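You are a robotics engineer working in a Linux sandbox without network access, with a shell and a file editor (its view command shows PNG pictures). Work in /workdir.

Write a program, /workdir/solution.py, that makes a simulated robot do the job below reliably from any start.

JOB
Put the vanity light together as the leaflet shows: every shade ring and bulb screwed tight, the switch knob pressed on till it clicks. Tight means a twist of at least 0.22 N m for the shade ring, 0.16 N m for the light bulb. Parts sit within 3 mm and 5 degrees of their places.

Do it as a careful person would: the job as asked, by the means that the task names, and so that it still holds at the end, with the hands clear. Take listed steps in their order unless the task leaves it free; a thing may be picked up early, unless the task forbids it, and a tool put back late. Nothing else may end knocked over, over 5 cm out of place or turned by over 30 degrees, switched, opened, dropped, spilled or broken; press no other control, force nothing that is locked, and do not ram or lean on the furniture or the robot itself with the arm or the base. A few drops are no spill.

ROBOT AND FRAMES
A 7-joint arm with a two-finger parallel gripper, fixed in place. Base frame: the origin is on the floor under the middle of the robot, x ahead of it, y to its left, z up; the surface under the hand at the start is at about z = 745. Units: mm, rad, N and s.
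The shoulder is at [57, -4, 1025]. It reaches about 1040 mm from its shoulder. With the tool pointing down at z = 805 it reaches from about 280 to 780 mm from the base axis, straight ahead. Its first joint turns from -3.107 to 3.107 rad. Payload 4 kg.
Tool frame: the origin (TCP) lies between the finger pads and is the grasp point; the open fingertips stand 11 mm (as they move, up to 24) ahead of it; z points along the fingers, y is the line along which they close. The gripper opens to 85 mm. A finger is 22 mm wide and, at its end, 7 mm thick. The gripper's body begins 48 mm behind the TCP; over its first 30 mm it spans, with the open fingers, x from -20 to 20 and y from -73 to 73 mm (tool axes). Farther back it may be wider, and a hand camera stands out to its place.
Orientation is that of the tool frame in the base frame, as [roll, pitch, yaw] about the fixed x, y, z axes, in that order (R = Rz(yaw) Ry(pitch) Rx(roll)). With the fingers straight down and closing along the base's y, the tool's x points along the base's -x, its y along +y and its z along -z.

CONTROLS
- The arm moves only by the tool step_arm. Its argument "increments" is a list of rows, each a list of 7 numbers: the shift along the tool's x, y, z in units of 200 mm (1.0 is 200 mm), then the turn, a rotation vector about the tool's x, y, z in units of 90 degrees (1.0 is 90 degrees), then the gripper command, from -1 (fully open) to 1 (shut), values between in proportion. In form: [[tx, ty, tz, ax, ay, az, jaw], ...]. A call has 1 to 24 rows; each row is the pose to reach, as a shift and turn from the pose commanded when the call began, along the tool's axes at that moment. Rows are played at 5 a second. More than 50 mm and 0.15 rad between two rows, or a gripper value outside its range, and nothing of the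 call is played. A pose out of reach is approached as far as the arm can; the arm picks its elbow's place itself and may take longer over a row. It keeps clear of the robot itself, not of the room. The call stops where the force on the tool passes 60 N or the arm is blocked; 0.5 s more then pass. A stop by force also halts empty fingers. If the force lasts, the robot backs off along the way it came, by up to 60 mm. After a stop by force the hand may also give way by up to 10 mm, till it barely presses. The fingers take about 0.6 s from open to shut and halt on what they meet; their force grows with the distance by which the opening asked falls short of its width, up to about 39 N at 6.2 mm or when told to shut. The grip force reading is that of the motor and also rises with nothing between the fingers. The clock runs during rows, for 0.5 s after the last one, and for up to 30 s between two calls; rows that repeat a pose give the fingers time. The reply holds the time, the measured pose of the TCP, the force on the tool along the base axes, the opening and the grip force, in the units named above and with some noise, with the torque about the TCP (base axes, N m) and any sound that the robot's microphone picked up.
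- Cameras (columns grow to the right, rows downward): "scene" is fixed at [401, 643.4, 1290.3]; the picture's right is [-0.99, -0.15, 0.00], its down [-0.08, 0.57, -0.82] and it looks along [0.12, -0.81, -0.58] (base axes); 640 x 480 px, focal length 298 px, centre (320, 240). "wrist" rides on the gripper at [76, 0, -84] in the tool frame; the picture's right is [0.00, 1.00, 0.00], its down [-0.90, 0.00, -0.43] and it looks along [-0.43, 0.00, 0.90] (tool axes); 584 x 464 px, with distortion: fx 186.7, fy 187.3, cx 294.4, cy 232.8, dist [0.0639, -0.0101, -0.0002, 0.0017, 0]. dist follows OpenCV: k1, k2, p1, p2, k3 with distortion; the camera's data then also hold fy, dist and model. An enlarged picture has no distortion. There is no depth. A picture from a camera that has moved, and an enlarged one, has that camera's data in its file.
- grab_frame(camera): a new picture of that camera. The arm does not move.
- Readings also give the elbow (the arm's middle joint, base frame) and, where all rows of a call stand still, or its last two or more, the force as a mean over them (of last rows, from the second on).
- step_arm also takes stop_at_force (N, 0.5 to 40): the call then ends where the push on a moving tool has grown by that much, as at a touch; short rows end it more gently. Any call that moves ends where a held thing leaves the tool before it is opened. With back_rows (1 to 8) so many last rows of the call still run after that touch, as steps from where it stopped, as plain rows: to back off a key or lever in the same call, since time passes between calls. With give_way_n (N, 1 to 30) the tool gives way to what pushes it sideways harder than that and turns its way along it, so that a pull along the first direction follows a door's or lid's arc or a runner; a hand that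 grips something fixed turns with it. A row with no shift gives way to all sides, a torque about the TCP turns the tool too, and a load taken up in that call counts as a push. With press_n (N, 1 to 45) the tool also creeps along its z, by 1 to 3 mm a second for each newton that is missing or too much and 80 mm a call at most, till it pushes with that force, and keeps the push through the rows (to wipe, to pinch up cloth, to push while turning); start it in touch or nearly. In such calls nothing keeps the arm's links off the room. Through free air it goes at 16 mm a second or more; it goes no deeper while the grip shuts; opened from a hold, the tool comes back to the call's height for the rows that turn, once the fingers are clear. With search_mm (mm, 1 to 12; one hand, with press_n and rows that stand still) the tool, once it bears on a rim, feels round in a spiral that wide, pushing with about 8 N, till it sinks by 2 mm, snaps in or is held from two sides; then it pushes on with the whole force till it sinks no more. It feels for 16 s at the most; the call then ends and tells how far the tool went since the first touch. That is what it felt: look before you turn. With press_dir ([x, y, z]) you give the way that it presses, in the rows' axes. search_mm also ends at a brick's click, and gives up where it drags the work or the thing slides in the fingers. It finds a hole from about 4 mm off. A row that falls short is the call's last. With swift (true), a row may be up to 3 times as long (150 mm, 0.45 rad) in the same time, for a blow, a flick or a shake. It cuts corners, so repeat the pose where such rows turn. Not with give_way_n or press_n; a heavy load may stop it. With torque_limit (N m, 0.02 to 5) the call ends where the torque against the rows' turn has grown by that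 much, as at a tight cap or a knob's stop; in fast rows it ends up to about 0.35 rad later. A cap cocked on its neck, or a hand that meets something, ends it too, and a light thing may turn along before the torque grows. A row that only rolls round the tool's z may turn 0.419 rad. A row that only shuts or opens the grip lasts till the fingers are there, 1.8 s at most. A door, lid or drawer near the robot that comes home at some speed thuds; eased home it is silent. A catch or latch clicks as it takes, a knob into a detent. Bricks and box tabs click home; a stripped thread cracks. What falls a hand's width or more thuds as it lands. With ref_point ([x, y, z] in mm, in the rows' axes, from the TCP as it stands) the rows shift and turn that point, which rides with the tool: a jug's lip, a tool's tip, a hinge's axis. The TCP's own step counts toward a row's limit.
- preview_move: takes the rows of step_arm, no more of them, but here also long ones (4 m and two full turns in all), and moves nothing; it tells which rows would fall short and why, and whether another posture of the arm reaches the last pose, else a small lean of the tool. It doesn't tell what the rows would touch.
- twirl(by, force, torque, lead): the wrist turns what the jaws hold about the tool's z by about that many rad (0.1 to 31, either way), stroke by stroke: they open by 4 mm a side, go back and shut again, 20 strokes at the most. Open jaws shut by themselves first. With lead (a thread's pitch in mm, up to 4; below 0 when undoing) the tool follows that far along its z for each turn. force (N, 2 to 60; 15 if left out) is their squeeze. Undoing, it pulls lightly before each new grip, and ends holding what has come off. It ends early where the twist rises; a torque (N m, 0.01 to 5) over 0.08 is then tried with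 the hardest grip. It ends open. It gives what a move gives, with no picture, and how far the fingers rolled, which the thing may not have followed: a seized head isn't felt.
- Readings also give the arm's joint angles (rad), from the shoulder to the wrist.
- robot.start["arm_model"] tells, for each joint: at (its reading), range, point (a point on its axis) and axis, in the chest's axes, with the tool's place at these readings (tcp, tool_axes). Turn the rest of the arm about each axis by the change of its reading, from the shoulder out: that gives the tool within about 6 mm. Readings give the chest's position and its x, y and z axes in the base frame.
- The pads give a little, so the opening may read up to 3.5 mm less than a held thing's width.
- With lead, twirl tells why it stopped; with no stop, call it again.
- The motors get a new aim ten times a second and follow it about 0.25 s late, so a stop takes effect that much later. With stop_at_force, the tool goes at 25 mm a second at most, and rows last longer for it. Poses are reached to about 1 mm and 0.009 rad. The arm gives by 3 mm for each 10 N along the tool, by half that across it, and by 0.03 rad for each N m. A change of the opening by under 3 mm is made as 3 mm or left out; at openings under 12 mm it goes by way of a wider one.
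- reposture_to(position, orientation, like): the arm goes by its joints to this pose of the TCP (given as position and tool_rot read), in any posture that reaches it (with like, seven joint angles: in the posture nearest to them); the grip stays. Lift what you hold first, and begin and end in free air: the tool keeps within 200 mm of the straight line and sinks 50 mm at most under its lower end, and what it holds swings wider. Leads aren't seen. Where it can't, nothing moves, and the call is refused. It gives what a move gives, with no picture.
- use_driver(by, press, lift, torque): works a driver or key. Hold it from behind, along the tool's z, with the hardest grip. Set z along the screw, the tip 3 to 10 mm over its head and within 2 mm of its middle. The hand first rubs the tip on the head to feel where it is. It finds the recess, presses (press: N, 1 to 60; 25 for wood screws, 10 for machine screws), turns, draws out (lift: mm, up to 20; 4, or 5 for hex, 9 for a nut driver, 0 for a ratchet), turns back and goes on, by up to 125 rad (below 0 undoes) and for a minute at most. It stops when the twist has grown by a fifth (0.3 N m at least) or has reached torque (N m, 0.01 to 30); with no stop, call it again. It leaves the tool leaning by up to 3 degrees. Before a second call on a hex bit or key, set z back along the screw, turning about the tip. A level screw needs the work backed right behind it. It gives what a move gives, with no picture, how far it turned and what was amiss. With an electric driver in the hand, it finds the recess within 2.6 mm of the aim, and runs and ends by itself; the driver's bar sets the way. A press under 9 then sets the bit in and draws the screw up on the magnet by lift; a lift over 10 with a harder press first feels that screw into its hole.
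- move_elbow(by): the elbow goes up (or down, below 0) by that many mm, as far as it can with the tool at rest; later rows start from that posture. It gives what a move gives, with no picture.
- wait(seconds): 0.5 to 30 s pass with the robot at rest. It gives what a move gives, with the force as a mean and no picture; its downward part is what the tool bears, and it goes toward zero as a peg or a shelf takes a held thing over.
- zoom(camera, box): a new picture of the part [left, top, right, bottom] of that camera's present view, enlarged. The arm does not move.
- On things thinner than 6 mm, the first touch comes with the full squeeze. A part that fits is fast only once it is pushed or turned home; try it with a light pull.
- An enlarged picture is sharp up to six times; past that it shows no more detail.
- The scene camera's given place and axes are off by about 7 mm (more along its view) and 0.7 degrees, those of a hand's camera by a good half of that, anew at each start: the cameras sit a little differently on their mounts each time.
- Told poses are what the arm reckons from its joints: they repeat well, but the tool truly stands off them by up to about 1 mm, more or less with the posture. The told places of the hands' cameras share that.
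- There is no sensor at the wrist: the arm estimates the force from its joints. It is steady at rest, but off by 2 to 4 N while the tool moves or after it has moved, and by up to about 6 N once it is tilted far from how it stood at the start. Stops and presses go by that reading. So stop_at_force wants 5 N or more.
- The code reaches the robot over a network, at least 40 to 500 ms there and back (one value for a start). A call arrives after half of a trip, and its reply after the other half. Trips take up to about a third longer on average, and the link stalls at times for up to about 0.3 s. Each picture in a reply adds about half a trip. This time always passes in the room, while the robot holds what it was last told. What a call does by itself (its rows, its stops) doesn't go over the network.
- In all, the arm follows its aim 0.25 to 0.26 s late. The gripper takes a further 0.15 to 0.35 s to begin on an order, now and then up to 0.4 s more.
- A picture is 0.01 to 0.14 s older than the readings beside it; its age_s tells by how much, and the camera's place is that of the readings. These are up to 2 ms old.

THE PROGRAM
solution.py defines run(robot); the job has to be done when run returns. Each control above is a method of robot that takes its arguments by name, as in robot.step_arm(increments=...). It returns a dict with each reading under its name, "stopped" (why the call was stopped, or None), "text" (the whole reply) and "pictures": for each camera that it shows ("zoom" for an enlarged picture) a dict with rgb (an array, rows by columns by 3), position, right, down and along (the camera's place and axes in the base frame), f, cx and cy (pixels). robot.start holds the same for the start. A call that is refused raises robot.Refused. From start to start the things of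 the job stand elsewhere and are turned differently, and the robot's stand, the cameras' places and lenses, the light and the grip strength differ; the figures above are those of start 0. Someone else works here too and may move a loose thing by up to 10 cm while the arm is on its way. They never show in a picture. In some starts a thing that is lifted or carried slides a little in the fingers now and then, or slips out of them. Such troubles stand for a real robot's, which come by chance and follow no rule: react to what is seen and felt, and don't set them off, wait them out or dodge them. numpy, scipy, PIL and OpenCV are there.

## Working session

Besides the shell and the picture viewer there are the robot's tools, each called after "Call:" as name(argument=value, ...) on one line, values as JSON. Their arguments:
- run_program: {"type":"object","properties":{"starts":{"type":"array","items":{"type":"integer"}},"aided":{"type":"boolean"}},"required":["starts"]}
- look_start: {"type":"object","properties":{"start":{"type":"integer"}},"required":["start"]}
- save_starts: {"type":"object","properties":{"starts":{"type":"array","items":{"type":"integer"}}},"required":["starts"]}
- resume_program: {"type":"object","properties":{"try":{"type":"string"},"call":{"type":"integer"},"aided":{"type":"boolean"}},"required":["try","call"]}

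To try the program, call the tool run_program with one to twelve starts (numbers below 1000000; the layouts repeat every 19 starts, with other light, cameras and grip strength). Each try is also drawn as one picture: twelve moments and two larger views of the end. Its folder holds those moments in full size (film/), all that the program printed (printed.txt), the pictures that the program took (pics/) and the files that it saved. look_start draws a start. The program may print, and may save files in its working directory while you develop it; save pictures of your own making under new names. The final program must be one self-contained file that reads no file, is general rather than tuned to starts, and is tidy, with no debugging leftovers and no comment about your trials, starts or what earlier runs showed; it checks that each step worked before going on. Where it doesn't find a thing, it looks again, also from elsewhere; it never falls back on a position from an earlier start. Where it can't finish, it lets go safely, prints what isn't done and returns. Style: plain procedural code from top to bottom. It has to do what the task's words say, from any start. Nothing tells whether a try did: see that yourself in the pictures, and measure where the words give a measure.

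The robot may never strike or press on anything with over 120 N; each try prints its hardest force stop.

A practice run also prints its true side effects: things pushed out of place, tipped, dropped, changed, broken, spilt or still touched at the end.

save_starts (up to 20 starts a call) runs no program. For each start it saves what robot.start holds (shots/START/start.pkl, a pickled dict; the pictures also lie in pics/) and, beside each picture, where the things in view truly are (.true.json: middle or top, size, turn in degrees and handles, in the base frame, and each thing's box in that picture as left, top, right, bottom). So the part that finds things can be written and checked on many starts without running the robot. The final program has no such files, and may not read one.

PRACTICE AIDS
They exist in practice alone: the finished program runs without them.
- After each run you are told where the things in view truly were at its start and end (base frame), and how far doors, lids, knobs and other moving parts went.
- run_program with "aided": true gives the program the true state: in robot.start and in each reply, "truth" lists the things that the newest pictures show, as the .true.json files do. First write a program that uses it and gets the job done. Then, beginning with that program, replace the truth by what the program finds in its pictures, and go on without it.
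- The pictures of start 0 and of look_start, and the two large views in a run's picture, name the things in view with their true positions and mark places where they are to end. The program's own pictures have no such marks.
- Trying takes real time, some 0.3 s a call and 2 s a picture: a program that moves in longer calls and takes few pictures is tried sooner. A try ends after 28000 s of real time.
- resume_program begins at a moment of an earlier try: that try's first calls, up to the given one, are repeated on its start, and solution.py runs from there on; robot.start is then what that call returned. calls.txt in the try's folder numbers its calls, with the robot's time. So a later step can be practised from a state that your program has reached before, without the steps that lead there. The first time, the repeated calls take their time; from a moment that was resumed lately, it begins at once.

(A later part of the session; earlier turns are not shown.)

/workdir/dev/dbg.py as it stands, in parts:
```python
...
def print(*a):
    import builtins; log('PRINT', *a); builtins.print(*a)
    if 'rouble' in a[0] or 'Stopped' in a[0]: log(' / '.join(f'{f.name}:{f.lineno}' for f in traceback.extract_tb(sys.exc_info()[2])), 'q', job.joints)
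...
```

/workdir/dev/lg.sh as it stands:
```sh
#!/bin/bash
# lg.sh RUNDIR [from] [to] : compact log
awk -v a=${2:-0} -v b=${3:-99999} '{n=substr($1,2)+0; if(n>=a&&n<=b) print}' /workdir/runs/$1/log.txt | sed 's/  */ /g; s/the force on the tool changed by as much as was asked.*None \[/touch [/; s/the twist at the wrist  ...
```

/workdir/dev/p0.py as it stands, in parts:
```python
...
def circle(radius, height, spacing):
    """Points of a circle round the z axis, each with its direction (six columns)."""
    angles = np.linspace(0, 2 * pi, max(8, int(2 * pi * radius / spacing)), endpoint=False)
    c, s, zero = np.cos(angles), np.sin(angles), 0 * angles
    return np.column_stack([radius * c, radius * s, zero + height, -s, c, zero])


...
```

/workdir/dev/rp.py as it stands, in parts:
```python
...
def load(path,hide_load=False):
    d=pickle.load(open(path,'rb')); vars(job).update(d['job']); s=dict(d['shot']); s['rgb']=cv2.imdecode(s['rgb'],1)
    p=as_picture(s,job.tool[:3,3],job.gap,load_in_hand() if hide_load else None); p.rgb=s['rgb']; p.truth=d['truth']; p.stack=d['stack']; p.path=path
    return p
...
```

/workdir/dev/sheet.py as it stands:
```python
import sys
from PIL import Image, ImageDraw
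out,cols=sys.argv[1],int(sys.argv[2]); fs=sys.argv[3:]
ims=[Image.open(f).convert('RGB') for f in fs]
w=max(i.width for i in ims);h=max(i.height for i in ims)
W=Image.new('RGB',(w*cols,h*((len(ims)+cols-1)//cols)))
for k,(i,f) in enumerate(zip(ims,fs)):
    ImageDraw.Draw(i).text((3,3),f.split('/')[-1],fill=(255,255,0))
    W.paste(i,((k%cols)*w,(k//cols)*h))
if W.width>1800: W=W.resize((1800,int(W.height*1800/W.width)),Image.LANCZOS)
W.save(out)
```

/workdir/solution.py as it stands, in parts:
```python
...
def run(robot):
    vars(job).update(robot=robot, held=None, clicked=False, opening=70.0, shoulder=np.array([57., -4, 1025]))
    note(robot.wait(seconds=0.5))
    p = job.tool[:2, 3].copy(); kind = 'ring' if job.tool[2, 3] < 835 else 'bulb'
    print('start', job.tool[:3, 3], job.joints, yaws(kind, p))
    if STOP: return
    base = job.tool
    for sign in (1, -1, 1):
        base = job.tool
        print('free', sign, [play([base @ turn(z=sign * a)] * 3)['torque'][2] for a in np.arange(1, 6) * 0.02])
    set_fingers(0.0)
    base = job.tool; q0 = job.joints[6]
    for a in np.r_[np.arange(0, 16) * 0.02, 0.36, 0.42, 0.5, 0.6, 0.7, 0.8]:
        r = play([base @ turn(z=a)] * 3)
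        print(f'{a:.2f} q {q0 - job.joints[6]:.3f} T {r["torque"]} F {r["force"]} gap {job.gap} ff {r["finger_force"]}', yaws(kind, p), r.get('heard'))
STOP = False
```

Call:
resume_program(try="026_start100", call=332, aided=true)

```text
start 100: the program ran to its end; ended at 854 s after 62 calls; force stops 0; side effects: bar ring1 is still touched; picture: runs/027_start100/film.png
truly, at the start (base frame, mm): lamp bar middle [615.0, 170.0, 781.0], turned -90.0 degrees; glass shade middle [786.0, 576.0, 775.0], turned -175.0 degrees; glass shade middle [542.0, 583.0, 775.0], turned -86.0 degrees; glass shade middle [487.0, -257.0, 775.0], turned -116.0 degrees; shade ring middle [470.0, 323.0, 760.0], turned 106.0 degrees; light bulb middle [465.0, 193.0, 765.0], turned -73.0 degrees; shade ring middle [376.0, 180.0, 760.0], turned 113.0 degrees; light bulb middle [484.0, 13.0, 790.0], turned -95.0 degrees; shade ring middle [375.0, 47.0, 760.0], turned -163.0 degrees; light bulb middle [388.0, -73.0, 765.0], turned 178.0 degrees; switch knob middle [648.0, -182.0, 756.0], turned -15.0 degrees
truly, at the end (base frame, mm): lamp bar middle [615.0, 170.0, 781.0], turned -90.0 degrees; glass shade middle [615.0, 169.0, 809.0], turned 149.0 degrees; glass shade middle [615.0, 330.0, 809.0], turned -90.0 degrees; glass shade middle [614.0, 9.0, 809.0], turned -90.0 degrees; shade ring middle [470.0, 323.0, 760.0], turned 106.0 degrees; light bulb middle [479.0, 228.0, 765.0], turned 134.0 degrees; shade ring middle [615.0, 170.0, 797.0], turned 99.0 degrees; light bulb middle [484.0, 13.0, 790.0], turned -95.0 degrees; shade ring middle [614.0, 10.0, 797.0], turned -172.0 degrees; light bulb middle [388.0, -73.0, 765.0], turned 178.0 degrees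; switch knob middle [614.0, -82.0, 783.0], turned 16.0 degrees; bulb holder middle [484.0, 13.0, 756.0], turned -95.0 degrees; leaflet middle [886.0, 60.0, 878.0], turned -96.0 degrees
start [614.6 170.3 821. ] [0.555, 0.888, 0.508, 1.311, -0.449, 1.056, -2.014] (107.0, 797.0)
free 1 [-0.06, 0.0, -0.05, -0.18, 0.04]
free -1 [0.06, 0.19, -0.04, -0.05, -0.05]
free 1 [-0.17, 0.02, 0.03, -0.08, -0.16]
0.00 q 0.000 T [-0.05, 0.0, -0.01] F [0.4, -0.3, -0.3] gap 47.7 ff 41.4 (107.0, 797.0) None
0.02 q 0.016 T [-0.11, -0.13, 0.05] F [-0.5, -0.4, 1.2] gap 47.7 ff 41.7 (106.0, 797.0) None
0.04 q 0.035 T [0.28, 0.18, 0.05] F [0.5, -0.8, 1.0] gap 47.7 ff 41.5 (105.0, 797.0) None
0.06 q 0.052 T [-0.19, -0.58, -0.19] F [0.2, -0.7, 0.3] gap 47.7 ff 41.7 (103.0, 797.0) None
0.08 q 0.063 T [0.38, 0.12, 0.34] F [0.3, -1.6, 1.4] gap 47.7 ff 41.6 (103.0, 797.0) None
0.10 q 0.080 T [0.03, -0.17, 0.5] F [-0.6, -1.1, 0.5] gap 47.7 ff 41.7 (101.0, 797.0) None
0.12 q 0.103 T [0.14, 0.18, 0.78] F [0.9, -1.1, -1.4] gap 47.7 ff 41.1 (100.0, 797.0) None
0.14 q 0.117 T [-0.12, 0.11, 0.68] F [0.7, -0.9, -2.7] gap 47.7 ff 41.5 (100.0, 797.0) None
0.16 q 0.143 T [0.18, -0.14, 0.52] F [3.2, 0.0, -3.4] gap 47.7 ff 41.5 (99.0, 797.0) None
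0.18 q 0.157 T [-0.02, -0.28, 0.54] F [2.1, 0.7, -1.0] gap 48.0 ff 42.0 (99.0, 797.0) None
0.20 q 0.171 T [0.13, -0.01, 0.6] F [-0.3, -0.6, -0.2] gap 48.0 ff 41.6 (99.0, 797.0) None
0.22 q 0.194 T [-0.07, -0.35, 0.58] F [2.4, -1.5, -0.8] gap 48.0 ff 41.5 (99.0, 797.0) None
0.24 q 0.204 T [0.0, -0.01, 0.54] F [3.4, -1.4, -0.4] gap 48.0 ff 41.6 (99.0, 797.0) None
0.26 q 0.230 T [-0.11, -0.21, 0.4] F [3.6, -1.3, -0.3] gap 48.0 ff 41.6 (99.0, 797.0) None
0.28 q 0.244 T [-0.17, -0.18, 0.46] F [3.2, -1.4, -0.3] gap 48.0 ff 41.7 (99.0, 797.0) None
0.30 q 0.256 T [0.05, -0.22, 0.5] F [4.0, -1.9, -0.2] gap 48.0 ff 41.8 (99.0, 797.0) None
0.36 q 0.317 T [-0.11, -0.11, 0.03] F [3.4, -2.5, 0.3] gap 47.7 ff 41.8 (99.0, 797.0) None
0.42 q 0.365 T [-0.12, -0.09, 0.25] F [2.9, -1.5, 1.3] gap 47.1 ff 40.4 (99.0, 797.0) None
0.50 q 0.424 T [-0.08, -0.25, 0.85] F [2.6, -3.7, 2.9] gap 47.1 ff 40.5 (99.0, 797.0) None
0.60 q 0.525 T [-0.01, -0.56, 0.48] F [2.9, -3.5, 2.1] gap 48.0 ff 41.5 (99.0, 797.0) None
0.70 q 0.621 T [-0.05, -0.21, 0.52] F [2.9, -5.5, 3.0] gap 48.0 ff 41.6 (99.0, 797.0) None
0.80 q 0.705 T [-0.08, -0.18, 0.35] F [1.5, -5.1, 3.2] gap 47.1 ff 40.9 (99.0, 797.0) None
```

```bash
cd /workdir; sed -i 's/^STOP = False/STOP = True/' solution.py
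```

```text
(no output)
```

Call:
resume_program(try="026_start100", call=331, aided=true)

```text
start 100: the program ran to its end; ended at 782 s after 2 calls; force stops 0; side effects: none; picture: runs/028_start100/film.png
truly, at the start (base frame, mm): lamp bar middle [615.0, 170.0, 781.0], turned -90.0 degrees; glass shade middle [786.0, 576.0, 775.0], turned -175.0 degrees; glass shade middle [542.0, 583.0, 775.0], turned -86.0 degrees; glass shade middle [487.0, -257.0, 775.0], turned -116.0 degrees; shade ring middle [470.0, 323.0, 760.0], turned 106.0 degrees; light bulb middle [465.0, 193.0, 765.0], turned -73.0 degrees; shade ring middle [376.0, 180.0, 760.0], turned 113.0 degrees; light bulb middle [484.0, 13.0, 790.0], turned -95.0 degrees; shade ring middle [375.0, 47.0, 760.0], turned -163.0 degrees; light bulb middle [388.0, -73.0, 765.0], turned 178.0 degrees; switch knob middle [648.0, -182.0, 756.0], turned -15.0 degrees
truly, at the end (base frame, mm): lamp bar middle [615.0, 170.0, 781.0], turned -90.0 degrees; glass shade middle [616.0, 169.0, 809.0], turned 150.0 degrees; glass shade middle [615.0, 330.0, 809.0], turned -90.0 degrees; glass shade middle [614.0, 9.0, 809.0], turned -90.0 degrees; shade ring middle [470.0, 323.0, 760.0], turned 106.0 degrees; light bulb middle [479.0, 228.0, 765.0], turned 134.0 degrees; shade ring middle [615.0, 170.0, 797.0], turned 101.0 degrees; light bulb middle [484.0, 13.0, 790.0], turned -95.0 degrees; shade ring middle [615.0, 10.0, 797.0], turned -172.0 degrees; light bulb middle [388.0, -73.0, 765.0], turned 178.0 degrees; switch knob middle [615.0, -82.0, 783.0], turned 16.0 degrees; bulb holder middle [484.0, 13.0, 756.0], turned -95.0 degrees; leaflet middle [886.0, 60.0, 878.0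], turned -96.0 degrees
start [614.5 169.9 820.8] [0.539, 0.885, 0.48, 1.306, -0.426, 1.054, -1.916] (101.0, 797.0)
```

```bash
cd /workdir; sed -i 's/^STOP = True/STOP = False/; s/np.r_\[np.arange(0, 16) \* 0.02, 0.36, 0.42, 0.5, 0.6, 0.7, 0.8\]/np.r_[np.arange(0, 16) * 0.015, 0.26, 0.3, 0.36, 0.42]/' solution.py; bash dev/lg.sh 026_start102 430 480 | grep "twirl\|UNDO"
```

```text
[441 1264s] twirl 14.0 None [-0.18 -0.11 -6.72] 67.1
[442 1296s] twirl 4.54 TIGHT [ 0.22 -0.11 -7.82] 67.1
[443 1308s] twirl 0.02 TIGHT [ 0.02 -0.21 -7.32] 67.1
[466 1340s] UNDO bulb [ 0.02 0. 0. -0.24 -0.22 -0.22 -0.22 -0.14 -0.22 -0.21 -0.18 -0.18 -0.12 -0.07 -0.08 -0.02 -0.23 -0.15 -0.09]
[474 1368s] twirl 0.19 TIGHT [0.21 0.6 0.41] 67.1
```

Call:
resume_program(try="026_start102", call=443, aided=true)

```text
start 102: the program ran to its end; ended at 1359 s after 58 calls; force stops 0; side effects: bar bulb1 is still touched; picture: runs/029_start102/film.png
truly, at the start (base frame, mm): lamp bar middle [715.0, 120.0, 781.0], turned -90.0 degrees; glass shade middle [781.0, 570.0, 775.0], turned -150.0 degrees; glass shade middle [561.0, 451.0, 775.0], turned 95.0 degrees; glass shade middle [713.0, -271.0, 775.0], turned 78.0 degrees; shade ring middle [604.0, 284.0, 760.0], turned 88.0 degrees; light bulb middle [615.0, -24.0, 765.0], turned -107.0 degrees; shade ring middle [518.0, 294.0, 760.0], turned -76.0 degrees; light bulb middle [597.0, 183.0, 765.0], turned 19.0 degrees; shade ring middle [505.0, 156.0, 760.0], turned 29.0 degrees; light bulb middle [480.0, -97.0, 765.0], turned -172.0 degrees; switch knob middle [813.0, 117.0, 756.0], turned 114.0 degrees; bulb holder middle [560.0, -10.0, 756.0], turned -90.0 degrees
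truly, at the end (base frame, mm): lamp bar middle [715.0, 120.0, 781.0], turned -90.0 degrees; glass shade middle [715.0, 119.0, 809.0], turned 150.0 degrees; glass shade middle [715.0, 280.0, 809.0], turned 90.0 degrees; glass shade middle [715.0, -40.0, 809.0], turned 90.0 degrees; shade ring middle [714.0, -40.0, 797.0], turned 60.0 degrees; light bulb middle [714.0, -40.0, 835.0], turned 100.0 degrees; shade ring middle [715.0, 280.0, 797.0], turned -116.0 degrees; light bulb middle [715.0, 120.0, 835.0], turned 60.0 degrees; shade ring middle [715.0, 120.0, 797.0], turned -1.0 degrees; light bulb middle [480.0, -97.0, 765.0], turned -172.0 degrees; bulb holder middle [560.0, -10.0, 756.0], turned -90.0 degrees; leaflet middle [985.0, 213.0, 878.0], turned -95.0 degrees
start [714.4 118.3 858.6] [0.195, 1.025, 0.091, 0.789, -0.106, 1.333, -0.71] (60.0, 835.0)
free 1 [-0.11, -0.1, -0.06, -0.05, 0.02]
free -1 [-0.1, -0.14, -0.17, -0.16, -0.09]
free 1 [-0.14, -0.08, -0.03, -0.08, -0.05]
0.00 q 0.000 T [-0.54, -0.7, -0.05] F [-4.2, 2.8, 1.5] gap 46.0 ff 35.6 (60.0, 835.0) None
0.01 q 0.002 T [-0.56, -0.68, 0.18] F [-4.1, 2.7, 1.7] gap 46.0 ff 36.2 (60.0, 835.0) None
0.03 q 0.014 T [-0.53, -0.74, 0.93] F [-4.5, 1.7, 3.0] gap 46.0 ff 35.4 (60.0, 835.0) None
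0.04 q 0.040 T [-0.42, -0.71, 0.89] F [-4.5, 1.2, 1.0] gap 46.0 ff 34.9 (60.0, 835.0) None
0.06 q 0.054 T [-0.46, -0.72, 0.87] F [-4.5, 2.1, 0.8] gap 46.4 ff 35.5 (60.0, 835.0) None
0.07 q 0.070 T [-0.36, -0.57, 0.71] F [-6.3, 1.8, -0.1] gap 46.4 ff 36.2 (60.0, 835.0) None
0.09 q 0.084 T [-0.35, -0.51, 0.68] F [-3.7, 1.5, 0.2] gap 46.4 ff 36.2 (60.0, 835.0) None
0.10 q 0.096 T [-0.41, -0.35, 0.79] F [-0.1, -0.2, 0.5] gap 46.4 ff 35.8 (60.0, 835.0) None
0.12 q 0.110 T [-0.21, -0.69, 0.81] F [-1.7, -0.7, -0.2] gap 46.4 ff 35.6 (60.0, 835.0) None
0.14 q 0.122 T [-0.31, -0.46, 0.89] F [-2.4, 0.8, -0.5] gap 46.4 ff 35.7 (60.0, 835.0) None
0.15 q 0.143 T [-0.22, -0.58, 0.81] F [-0.6, 2.8, -0.8] gap 46.4 ff 35.1 (60.0, 835.0) None
0.16 q 0.152 T [-0.29, -0.56, 0.81] F [-1.8, 3.9, 0.5] gap 46.4 ff 35.4 (60.0, 835.0) None
0.18 q 0.168 T [-0.26, -0.36, 0.77] F [-1.3, 3.7, 0.9] gap 46.4 ff 35.2 (60.0, 835.0) None
0.20 q 0.182 T [-0.19, -0.41, 0.68] F [-2.5, 3.9, 0.4] gap 46.4 ff 35.7 (60.0, 835.0) None
0.21 q 0.194 T [-0.11, -0.6, 0.59] F [-3.2, 3.3, 1.0] gap 46.4 ff 35.5 (60.0, 835.0) None
0.22 q 0.203 T [-0.15, -0.39, 0.69] F [-2.0, 3.7, 1.1] gap 46.4 ff 35.3 (60.0, 835.0) None
0.26 q 0.243 T [-0.37, -0.2, 0.65] F [0.4, 4.0, 0.8] gap 46.4 ff 36.0 (60.0, 835.0) None
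0.30 q 0.279 T [-0.58, -0.24, 0.76] F [0.3, 5.7, 1.5] gap 46.0 ff 35.7 (60.0, 835.0) None
0.36 q 0.323 T [-0.32, -0.31, 0.74] F [-0.4, 4.5, 1.8] gap 46.0 ff 35.9 (60.0, 835.0) None
0.42 q 0.391 T [-0.49, -0.57, 0.84] F [-2.6, 6.6, 0.9] gap 46.4 ff 35.3 (60.0, 835.0) None
```

```bash
cd /workdir; grep -H -A1 "PRINT Trouble" runs/026*/log.txt | sed 's/runs.026_start//; s/.log.txt//' | grep -v "^--" | cut -c1-250; for s in 98 106; do n=$(grep -m1 "no way there" runs/026_start$s/log.txt | sed 's/^\[\([0-9]*\).*/\1/'); echo == $s $n;  bash dev/lg.sh 026_start$s $((n-22)) $((n+6)) | cut -c1-200; awk -v n=$n '$1>=n-14 && $1<=n+6' runs/026_start$s/trace.txt | sed 's/{.*} rows [0-9]*//; s/ F .* q / q /' | cut -c1-170; done
```

```text
100:[161 284s] PRINT Trouble: the fingers met something on their way to the shade.
100-[161 284s] attempt:1717 / next_step:1707 / bring:1553 / pick_up:1331 q [0.113, 0.613, 0.438, 1.916, 0.154, 0.553, 0.183]
100:[389 912s] PRINT Trouble: the ring slipped out of the fingers.
100-[389 912s] attempt:1717 / next_step:1707 / bring:1555 / put_on:1428 / take_aim:1396 / viewpoint:1123 / follow:345 / play:336 q [0.496, 0.66, -0.283, 1.424, 0.195, 1.087, 0.4]
101:[288 699s] PRINT Trouble: the fingers did not close on the ring (gap 0.0).
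101-[288 699s] attempt:1717 / next_step:1707 / bring:1553 / pick_up:1336 q [0.565, 0.819, -0.044, 1.552, 0.106, 0.691, -0.405]
106:[46 90s] PRINT Trouble: it found no way there; nothing moved.
106-[46 90s] attempt:1717 / next_step:1704 / retrieve:1682 / look_again:1258 / survey:1144 / reposture:428 / reposture:428 / reposture:422 / f:1785 / call:67 / _answer:53 q [1.422, 0.241, -0.045, 1.489, 0.012, 1.412, 0.49]
96:[155 264s] PRINT Trouble: the knob is not home.
96-[155 264s] attempt:1717 / next_step:1702 / finish:1667 q [0.14, 0.771, 0.197, 1.408, -0.168, 0.977, 0.101]
96:[169 284s] PRINT Trouble: the knob is not home.
96-[169 284s] attempt:1717 / next_step:1702 / finish:1667 q [0.161, 0.756, 0.19, 1.443, -0.152, 0.962, 0.075]
98:[101 179s] PRINT Trouble: the fingers did not close on the shade (gap 0.0).
98-[101 179s] attempt:1717 / next_step:1707 / bring:1553 / pick_up:1336 q [0.726, 1.155, -0.166, 0.775, -0.178, 1.058, -0.414]
98:[138 240s] PRINT Trouble: a shade is not where it was.
98-[138 240s] attempt:1717 / next_step:1707 / bring:1550 / check_part:1289 q [0.836, 0.44, -0.278, 1.515, 0.187, 0.756, -0.148]
98:[440 1023s] PRINT Trouble: it found no way there; nothing moved.
98-[440 1023s] attempt:1717 / next_step:1707 / bring:1555 / put_on:1428 / take_aim:1396 / viewpoint:1120 / unwind:982 / reposture:428 / reposture:428 / reposture:422 / f:1785 / call:67 / _answer:53 q [0.024, 0.768, -0.037, 0.766, 0.33, 2.025, -0.019]
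99:[208 343s] PRINT Trouble: the fingers did not close on the ring (gap 0.0).
99-[208 343s] attempt:1717 / next_step:1707 / bring:1553 / pick_up:1336 q [0.618, 0.684, -0.106, 1.883, 0.124, 0.574, -0.415]
== 98 440
[418 1002s] preview: row 6, 7, 8 (row 6: joint 6, 7 at its end (1 is at the shoulder); short by 38.0 mm and 0.855 rad; another posture of the arm reaches the last pose)
[419 1002s] preview: row 7, 8 (row 7: joint 6, 7 at its end (1 is at the shoulder); short by 19.0 mm and 1.92 rad; another posture of the arm reaches the last pose)
[420 1002s] preview: row 7, 8 (row 7: joint 6, 7 at its end (1 is at the shoulder); short by 19.0 mm and 1.92 rad; another posture of the arm reaches the last pose)
[421 1002s] preview: row 7, 8 (row 7: joint 6, 7 at its end (1 is at the shoulder); short by 44.0 mm and 1.728 rad; another posture of the arm reaches the last pose)
[422 1002s] preview: row 7, 8 (row 7: joint 6, 7 at its end (1 is at the shoulder); short by 44.0 mm and 1.728 rad; another posture of the arm reaches the last pose)
[423 1002s] preview: row 5, 6, 7, 8 (row 5: joint 6, 7 at its end (1 is at the shoulder); short by 45.0 mm and 0.436 rad; another posture of the arm reaches the last pose)
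[424 1002s] preview: row 5, 6, 7, 8 (row 5: joint 6, 7 at its end (1 is at the shoulder); short by 20.0 mm and 0.192 rad; another posture of the arm reaches the last pose)
[425 1002s] preview: row 5, 6, 7, 8 (row 5: joint 6, 7 at its end (1 is at the shoulder); short by 12.0 mm and 0.14 rad; another posture of the arm reaches the last pose)
[426 1002s] preview: row 6, 7, 8 (row 6: joint 6, 7 at its end (1 is at the shoulder); short by 36.0 mm and 0.803 rad; another posture of the arm reaches the last pose)
[427 1002s] preview: row 7, 8 (row 7: joint 6, 7 at its end (1 is at the shoulder); short by 22.0 mm and 2.007 rad; another posture of the arm reaches the last pose)
[428 1002s] preview: row 7, 8 (row 7: joint 6, 7 at its end (1 is at the shoulder); short by 22.0 mm and 2.007 rad; another posture of the arm reaches the last pose)
[429 1002s] preview: row 7, 8 (row 7: joint 6, 7 at its end (1 is at the shoulder); short by 47.0 mm and 1.833 rad; another posture of the arm reaches the last pose)
[430 1002s] preview: row 7, 8 (row 7: joint 6, 7 at its end (1 is at the shoulder); short by 47.0 mm and 1.833 rad; another posture of the arm reaches the last pose)
[431 1002s] preview: row 5, 6, 7, 8 (row 5: joint 6, 7 at its end (1 is at the shoulder); short by 53.0 mm and 0.471 rad; another posture of the arm reaches the last pose)
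[432 1002s] preview: row 5, 6, 7, 8 (row 5: joint 6, 7 at its end (1 is at the shoulder); short by 25.0 mm and 0.227 rad; another posture of the arm reaches the last pose)
[433 1002s] preview: row 5, 6, 7, 8 (row 5: joint 6, 7 at its end (1 is at the shoulder); short by 15.0 mm and 0.175 rad; another posture of the arm reaches the last pose)
[434 1002s] preview: row 6, 7, 8 (row 6: joint 6, 7 at its end (1 is at the shoulder); short by 40.0 mm and 0.873 rad; another posture of the arm reaches the last pose)
[440 1023s] PRINT Trouble: it found no way there; nothing moved.
[440 1023s] attempt:1717 / next_step:1707 / bring:1555 / put_on:1428 / take_aim:1396 / viewpoint:1120 / unwind:982 / reposture:428 / reposture:428 / reposture:422 / f:1785 / call:67 / _answer:53 q [0.
[444 1034s] >> step_arm stopped in row 16: the force on the tool changed by as much as was ask None [410.7, -227.1, 772.7] [0.6, 0.3, 2.5] 46.4
436 1013.2 step_arm play<follow<go_clear<unwind  p [409.0, -226.7, 1045.6] q [0.019, 0.319, 0.826, 1.569, -0.241, 1.358, -1.742] None None
437 1017.1 reposture_to reposture<reposture<unwind<viewpoint  p [506.3, -128.3, 1060.2] q [-0.15, 0.576, -0.005, 1.077, 0.209, 1.759, -0.731] None None
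438 1018.4 step_arm play<follow<reposture<reposture  p [506.2, -128.5, 1061.2] q [-0.152, 0.574, -0.005, 1.075, 0.208, 1.761, -0.731] None None
439 1021.4 reposture_to reposture<reposture<reposture<unwind  p [544.3, -64.6, 1067.8] q [0.031, 0.763, -0.035, 0.78, 0.335, 2.011, -0.028] None None
440 1022.6 step_arm play<follow<reposture<reposture  p [544.4, -64.8, 1068.7] q [0.024, 0.768, -0.037, 0.766, 0.33, 2.025, -0.019] None None
442 1027.9 step_arm play<follow<travel<lay_down  p [429.8, -213.0, 832.2] q [0.11, 0.935, 0.588, 1.484, 0.045, 1.262, -1.965] None None
443 1029.7 step_arm play<follow<travel<lay_down  p [409.4, -226.3, 797.9] q [0.12, 1.016, 0.672, 1.529, -0.044, 1.187, -2.21] None None
444 1033.5 step_arm play<feel_way<lay_down<get_hand_free  p [410.7, -227.1, 772.7] q [0.115, 1.07, 0.661, 1.517, -0.061, 1.161, -2.222] stopped in row 16: the force on th
445 1035.4 step_arm play<set_fingers<let_go<lay_down  p [410.6, -227.1, 772.7] q [0.115, 1.07, 0.661, 1.517, -0.061, 1.161, -2.222] None None
446 1037.6 step_arm play<follow<withdraw<let_go  p [441.5, -211.0, 815.2] q [0.141, 1.031, 0.677, 1.403, -0.052, 1.318, -2.229] None None
== 106 46
[40 65s] stem {0: 0.15714285714285714, 2: 0.6521739130434783} 744.52 [ 78.72 1.47 -77.99]
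[40 65s] candidate holder 0.53 [482. 194. 745.] 0.0
[40 65s] candidate knob 0.91 [744. 272. 756.] 0.0
[40 65s] candidate knob 0.39 [540. 142. 756.] 0.0
[40 65s] stock [('knob', ([744., 272.])), ('shade', ([651., -13.])), ('shade', ([193., 643.])), ('shade', ([439., 751.])), ('ring', ([214., 360.])), ('ring', ([322., 316.])), ('ring', ([451., 107.])),
[46 90s] PRINT Trouble: it found no way there; nothing moved.
[46 90s] attempt:1717 / next_step:1704 / retrieve:1682 / look_again:1258 / survey:1144 / reposture:428 / reposture:428 / reposture:422 / f:1785 / call:67 / _answer:53 q [1.422, 0.241, -0.045, 1.489, 0
33 54.2 step_arm play<follow<travel<study_bar  p [483.7, 403.9, 933.4] q [1.175, 0.871, 0.941, 1.143, -0.674, 1.429, -1.709] None None
34 54.2 zoom take_picture<picture_of<study_bar<get_bearings  p None q None None None
36 59.5 step_arm play<follow<travel<study_bar  p [473.1, 370.8, 933.7] q [0.979, 0.693, 0.466, 1.279, -0.309, 1.239, 0.225] None None
37 59.5 zoom take_picture<picture_of<study_bar<get_bearings  p None q None None None
39 64.8 step_arm play<follow<travel<study_bar  p [507.3, 378.0, 934.0] q [0.679, 0.74, -0.044, 1.129, 0.03, 1.267, 2.114] None None
40 64.8 zoom take_picture<picture_of<study_bar<get_bearings  p None q None None None
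42 81.1 step_arm play<follow<go_clear<look_again  p [442.0, 322.6, 1044.4] q [0.672, 0.471, -0.045, 1.248, 0.019, 1.428, 1.99] None None
43 84.9 reposture_to reposture<reposture<survey<look_again  p [216.6, 411.0, 1064.5] q [1.169, 0.318, -0.049, 1.415, 0.016, 1.412, 0.993] None None
44 86.1 step_arm play<follow<reposture<reposture  p [216.9, 411.0, 1064.5] q [1.169, 0.318, -0.047, 1.415, 0.014, 1.412, 0.986] None None
45 88.4 reposture_to reposture<reposture<reposture<survey  p [105.9, 407.3, 1074.5] q [1.422, 0.239, -0.045, 1.491, 0.014, 1.412, 0.49] None None
46 89.6 step_arm play<follow<reposture<reposture  p [105.9, 407.3, 1074.4] q [1.422, 0.241, -0.045, 1.489, 0.012, 1.412, 0.49] None None
48 91.0 step_arm play<follow<go_clear<look_again  p [105.9, 407.3, 1074.5] q [1.422, 0.241, -0.045, 1.489, 0.012, 1.412, 0.49] None None
49 93.2 reposture_to reposture<survey<look_again<retrieve  p [215.0, 346.5, 1145.0] q [1.182, 0.152, 0.047, 1.375, -0.01, 1.613, 0.014] None None
50 94.4 step_arm play<follow<reposture<survey  p [213.9, 347.5, 1143.8] q [1.189, 0.159, 0.044, 1.372, -0.003, 1.614, 0.005] None None
51 95.6 step_arm play<follow<survey<look_again  p [214.7, 346.7, 1144.9] q [1.187, 0.157, 0.044, 1.37, -0.003, 1.616, 0.009] None None
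52 95.6 zoom take_picture<survey<look_again<retrieve  p None q None None None
```

```bash
cd /workdir; grep -H "survey" runs/02[3-6]*/trace.txt | grep -v zoom | sed 's/runs.//; s/.trace.txt//' | awk '{for(i=1;i<=NF;i++) if($i=="p"){x=$(i+1); gsub(/[\[,]/,"",x); if(x+0<60) print $1,$3,$(i+1),$(i+2),$(i+3), $(NF-1)}}' | head -20; grep -l "no way there" runs/02*/printed.txt; python3 - <<'E'
import pickle,numpy as np
z=pickle.load(open('/workdir/runs/026_start106/z040.pkl','rb')); print(z['job']['shoulder'])
E
python3 dev/sheet.py v/a.png 2 runs/026_start106/film.png
```

```text
023_start60:365 step_arm [7.0, 375.6, 1084.8] None
023_start60:367 step_arm [-6.5, 476.0, 1084.9] None
023_start70:343 step_arm [6.4, 377.2, 1085.2] None
023_start70:345 step_arm [-7.1, 475.1, 1085.0] None
024_start104:357 reposture_to [7.5, 376.1, 1084.8] None
024_start104:358 step_arm [7.4, 376.1, 1084.8] None
024_start104:359 step_arm [6.6, 375.9, 1084.5] None
024_start104:361 step_arm [-6.0, 475.3, 1085.8] None
024_start78:286 step_arm [6.1, 377.2, 1085.5] None
024_start78:288 step_arm [-7.2, 474.6, 1085.3] None
024_start78:375 step_arm [7.3, 376.6, 1085.2] None
024_start78:377 step_arm [-7.1, 475.2, 1085.5] None
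024_start78:464 step_arm [6.6, 376.1, 1084.3] None
024_start78:466 step_arm [-6.6, 476.0, 1086.4] None
025_start86:98 step_arm [7.1, 377.2, 1085.3] None
025_start86:100 step_arm [-6.7, 475.3, 1085.8] None
025_start86:575 reposture_to [7.3, 376.8, 1085.2] None
025_start86:576 step_arm [7.2, 376.6, 1085.4] None
025_start86:577 step_arm [7.7, 376.0, 1085.4] None
025_start86:579 step_arm [-6.8, 474.9, 1084.5] None
runs/025_start87/printed.txt
runs/025_start90/printed.txt
runs/026_start106/printed.txt
runs/026_start98/printed.txt
[ 5.990e+01 -3.000e-01  1.025e+03]
```

View /workdir/runs/026_start106/film.png

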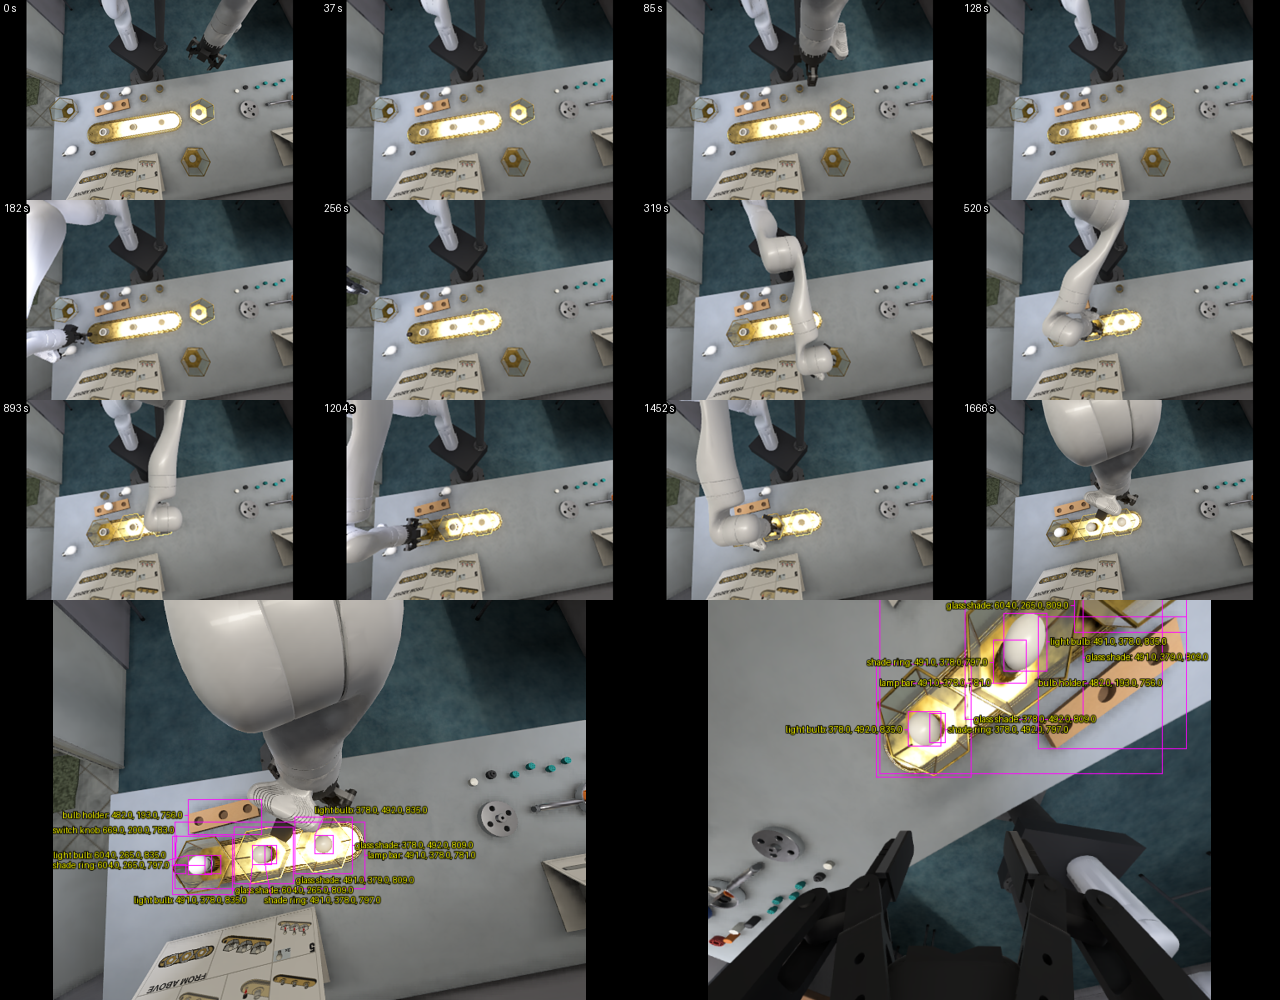

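```bash
cd /workdir; ls runs/026_start106/film | head -20; ls runs/026_start106/pics | head -4; python3 - <<'E'
import pickle,numpy as np,cv2,glob,json
ims=[]
for n in (0,11,9,3):
    s=pickle.load(open(f'shots/{n}/start.pkl','rb')); p=s['pictures']['scene']
    im=np.ascontiguousarray(p['rgb'][...,::-1]).copy()
    R=np.column_stack([p['right'],p['down'],p['along']]); 
    def pr(P):
        c=(np.array(P,float)-p['position'])@R; return int(p['cx']+p['f']*c[0]/c[2]),int(p['cy']+p['f']*c[1]/c[2])
    print(n,p['position'])
    for P,col in (((0,0),(0,0,255)),((7,376),(0,255,0)),((-7,475),(255,0,0))):
        for z in range(0,1100,50):
            cv2.circle(im,pr((*P,z)),2,col,-1)
    ims.append(im)
cv2.imwrite('v/a.png',np.vstack([np.hstack(ims[:2]),np.hstack(ims[2:])]))
E
```

```text
00_0s.png
01_37s.png
02_85s.png
03_128s.png
04_182s.png
05_256s.png
06_319s.png
07_520s.png
08_893s.png
09_1204s.png
10_1452s.png
11_1666s.png
000_scene.json
000_scene.png
000_wrist.json
000_wrist.png
0 [ 401.   643.4 1290.3]
11 [ 220.  -642.9 1291. ]
9 [ 223.7 -496.1 1448.8]
3 [ 401.8 -493.9 1289.9]
```

View /workdir/v/a.png

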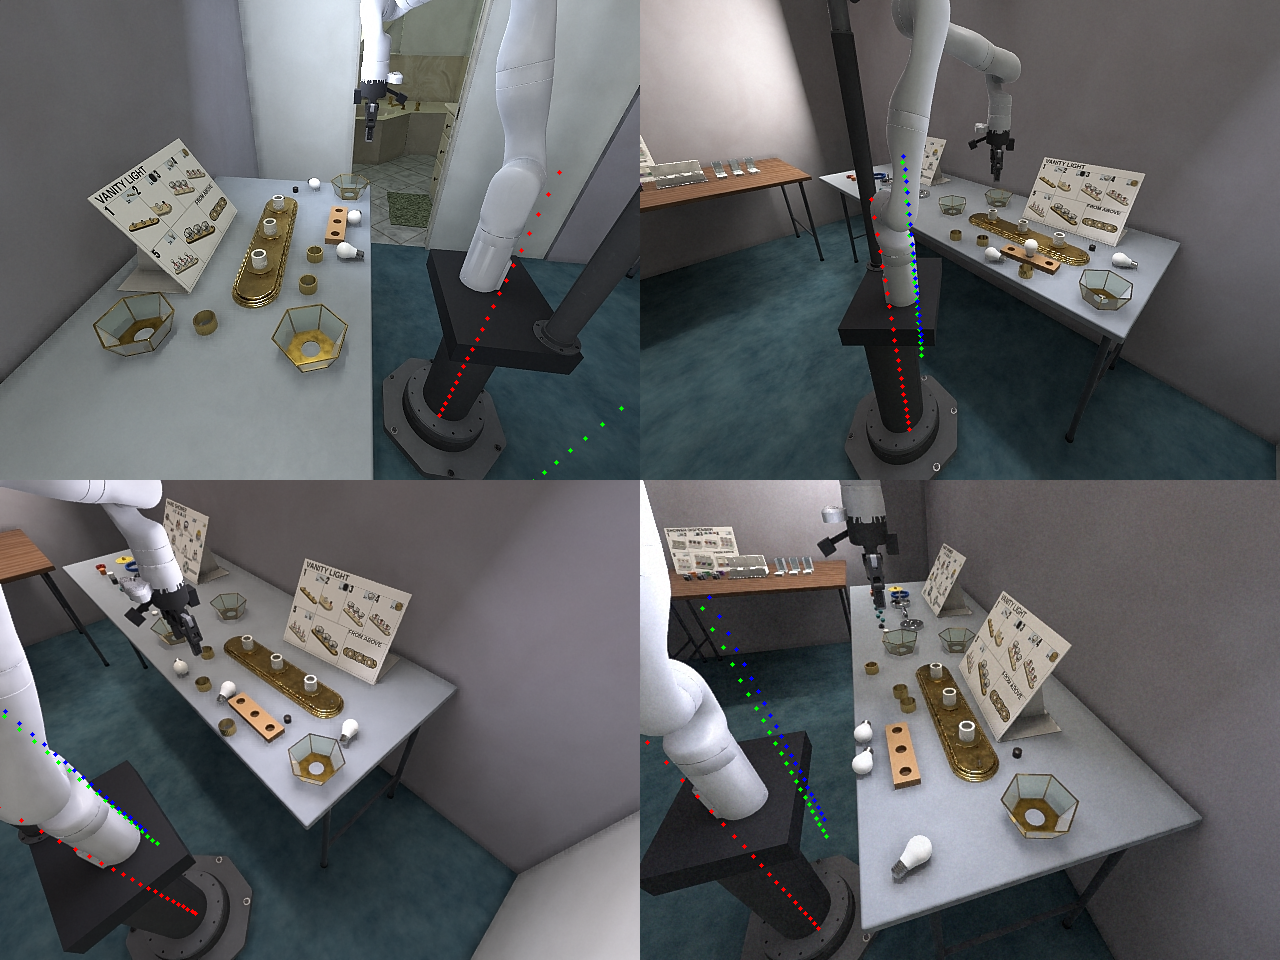

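```bash
cd /workdir; grep "stock\|candidate" runs/026_start106/log.txt | head -12 | sed 's/array//g' | cut -c1-420; for s in 98 99 101; do n=$(grep -m1 "did not close" runs/026_start$s/log.txt | sed 's/^\[\([0-9]*\).*/\1/'); echo == $s $n;  bash dev/lg.sh 026_start$s $((n-8)) $((n+40)) | cut -c1-170 | head -22; done
```

```text
[40 65s]    candidate holder 0.53 [482. 194. 745.] 0.0
[40 65s]    candidate knob 0.91 [744. 272. 756.] 0.0
[40 65s]    candidate knob 0.39 [540. 142. 756.] 0.0
[40 65s] stock [('knob', ([744., 272.])), ('shade', ([651., -13.])), ('shade', ([193., 643.])), ('shade', ([439., 751.])), ('ring', ([214., 360.])), ('ring', ([322., 316.])), ('ring', ([451., 107.])), ('bulb', ([794., 170.])), ('bulb', ([344., 204.])), ('bulb', None), ('holder', None)]
[70 118s]    candidate holder 0.87 [481. 192. 744.] 0.0
[70 118s]    candidate bulb 0.97 [481. 193. 808.] 0.0
[70 118s]    candidate bulb 0.44 [439. 811. 768.] 1.4
[70 118s] stock [('knob', ([745., 272.])), ('shade', ([651., -13.])), ('shade', ([193., 643.])), ('shade', ([439., 751.])), ('ring', ([214., 360.])), ('ring', ([321., 315.])), ('ring', ([451., 106.])), ('bulb', ([794., 170.])), ('bulb', ([344., 203.])), ('bulb', ([481., 193.])), ('holder', ([481., 192.]))]
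== 98 101
[95 163s] plan shade pick [ 0.91 732.99 797.77 0.28 -0.2 -0.63] place [ 0.54 564.17 831.85 0.17 -0.3 -1.05] hold [ -0. -31. -177.] 81.82
[97 168s] confirm shade 0.88 [0.3 0.03 0.59]
[101 179s] PRINT Trouble: the fingers did not close on the shade (gap 0.0).
[101 179s] attempt:1717 / next_step:1707 / bring:1553 / pick_up:1336 q [0.726, 1.155, -0.166, 0.775, -0.178, 1.058, -0.414]
[106 188s] track [0, 1, 2]
[106 188s] bar [-0.11 -0.24] 0.01 100.14
[106 188s] bring shade [(0.4, ([ 652., -217.]), 2), (0.5, ([493., 638.]), 0), (1.6, ([718., 595.]), 0)]
[109 193s] confirm shade 0.92 [ 0.52 0. -0.27]
[109 193s] confirm shade 0.94 [-0. 0. 0.]
[112 195s] plan shade pick [ -0.25 631.67 797.63 -0.35 0.02 -0.06] place [ 0.16 492.91 831.85 -0.32 -0.13 0.38] hold [-20. 0. 0.] 81.82
[114 198s] confirm shade 0.91 [-0.04 0.37 0.84]
[122 216s] hold shade 0.7 [-0.68 -0.18 0.35] [-0.42 -0.14 -0.16]
[123 216s] place shade [ 0.24 -0.05 0. ] 0.49
[127 224s] >> step_arm stopped in row 23: the force on the tool changed by as much as was ask None [547.0, 79.7, 833.1] [-0.3, 0.5, 0.3] 2.7
[127 224s] put on shade [0.28 0.05 0.36]
[132 230s] inspect shade 0.77 [0.68 0.04 0.45] [-0.16 -0.11 -0.33]
[135 236s] track [0, 1, 2]
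[135 236s] bar [-0.17 0.15] 0.01 100.11
[135 236s] bring shade [(0.5, ([493., 638.]), 0), (1.6, ([718., 595.]), 0)]
[138 240s] confirm shade 0.04 [ 0.27 -0.36 -0.51]
[138 240s] candidate shade 0.43 [520. 728. 745.] 0.0
[138 240s] confirm shade 0.04 [ 0.27 -0.36 -0.51]
== 99 208
[202 328s] plan ring pick [ 0.69 438.24 779.45 -0. -0. -0.3 ] place [ 0.44 652.37 825.5 -0. 0. -0.07] hold [0. 0. 0.] 19.5
[204 331s] confirm ring 0.87 [-0.22 -0.11 0.14]
[208 343s] PRINT Trouble: the fingers did not close on the ring (gap 0.0).
[208 343s] attempt:1717 / next_step:1707 / bring:1553 / pick_up:1336 q [0.618, 0.684, -0.106, 1.883, 0.124, 0.574, -0.415]
[213 351s] track [0, 1, 2]
[213 351s] bar [0.12 0. ] 0.01 100.06
[213 351s] bring ring [(0.3, ([462., 354.]), 0), (0.3, ([411., 195.]), 1), (1.8, ([397., 280.]), 0)]
[216 356s] confirm ring 0.8 [ 0.16 -0.23 0.02]
[216 356s] confirm ring 0.89 [-0.13 -0.58 0.08]
[216 356s] confirm ring 0.08 [ 0.5 1.73 -0.1 ]
[216 356s] candidate ring 0.77 [477. 300. 760.] 0.0
[216 356s] relocate ring [79.82 19.98 -0.15]
[216 356s] confirm ring 0.8 [-0. 0. -0.]
[219 358s] plan ring pick [ 0.72 535.85 779.46 -0. 0. 0.52] place [ 0.44 652.45 825.5 -0. 0. -0.07] hold [0. 0. 0.] 19.5
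[221 362s] confirm ring 0.93 [ 0.14 -0.2 -0.06]
[229 378s] hold ring 0.86 [ 0.68 0.23 -0.68] [ 0.07 -0.54 0. ]
[230 378s] place ring [-0.09 -0.11 0. ] 0.17
[234 386s] >> step_arm stopped in row 20: the force on the tool changed by as much as was ask None [649.5, 278.2, 825.7] [1.5, 0.7, 2.0] 47.6
[234 386s] put on ring [ 0.25 -0.08 0.59]
[239 392s] inspect ring 0.89 [0.1 0.42 8.86] [0.59 0.1 0.07]
[245 464s] twirl 14.0 None [-0.53 0.13 -6.16] 70.8
[246 504s] twirl 4.94 TIGHT [-0.23 -0.17 -7.56] 70.4
== 101 288
[282 681s] plan ring pick [ 0.57 551.65 779.1 -0.03 -0.08 -0.31] place [ 0.51 711.09 825.14 0. -0.09 0.02] hold [ 0. -5. 0.] 19.48
[284 685s] confirm ring 0.92 [0.3 0.13 0.13]
[288 699s] PRINT Trouble: the fingers did not close on the ring (gap 0.0).
[288 699s] attempt:1717 / next_step:1707 / bring:1553 / pick_up:1336 q [0.565, 0.819, -0.044, 1.552, 0.106, 0.691, -0.405]
[293 708s] track [0, 1, 2]
[293 708s] bar [-0.08 -0.27] -0.01 99.92
[293 708s] bring ring [(2.1, ([524., 300.]), 0), (0.6, ([570., 381.]), 0)]
[296 713s] confirm ring 0.0 [ 0. 0. -0.1]
[296 713s] candidate ring 0.84 [510. 373. 760.] 0.0
[296 713s] relocate ring [-14.35 73.2 -0.12]
[296 713s] confirm ring 0.89 [ 0.1 0.17 -0.07]
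[296 713s] confirm bulb 0.93 [-0.15 -0.12 0.02]
[296 713s] confirm ring 0.89 [ 0.01 -0.01 0. ]
[299 716s] plan ring pick [ 0.64 635.86 779.05 -0.02 -0.08 -0.25] place [ 0.51 710.91 825.14 0. -0.09 0.02] hold [ 0. -5. 0.] 19.48
[301 720s] confirm ring 0.92 [ 0.26 -0.04 0.09]
[309 739s] hold ring 0.9 [-0.1 -0.29 0.49] [-0.32 -0.28 -0.03]
[310 739s] place ring [-0.18 0.19 0. ] -0.45
[314 749s] >> step_arm stopped in row 18: the force on the tool changed by as much as was ask None [681.1, 345.9, 825.7] [0.5, -1.9, -0.7] 47.3
[314 749s] put on ring [-0.11 -0.04 0.2 ]
[319 756s] inspect ring 0.95 [-0.04 -0.13 8.4 ] [ 0.54 0.07 -0. ]
[325 831s] twirl 14.0 None [-0.37 0.19 -6.58] 70.5
[326 870s] twirl 4.75 TIGHT [ 0.83 0.39 -9.18] 70.5
```

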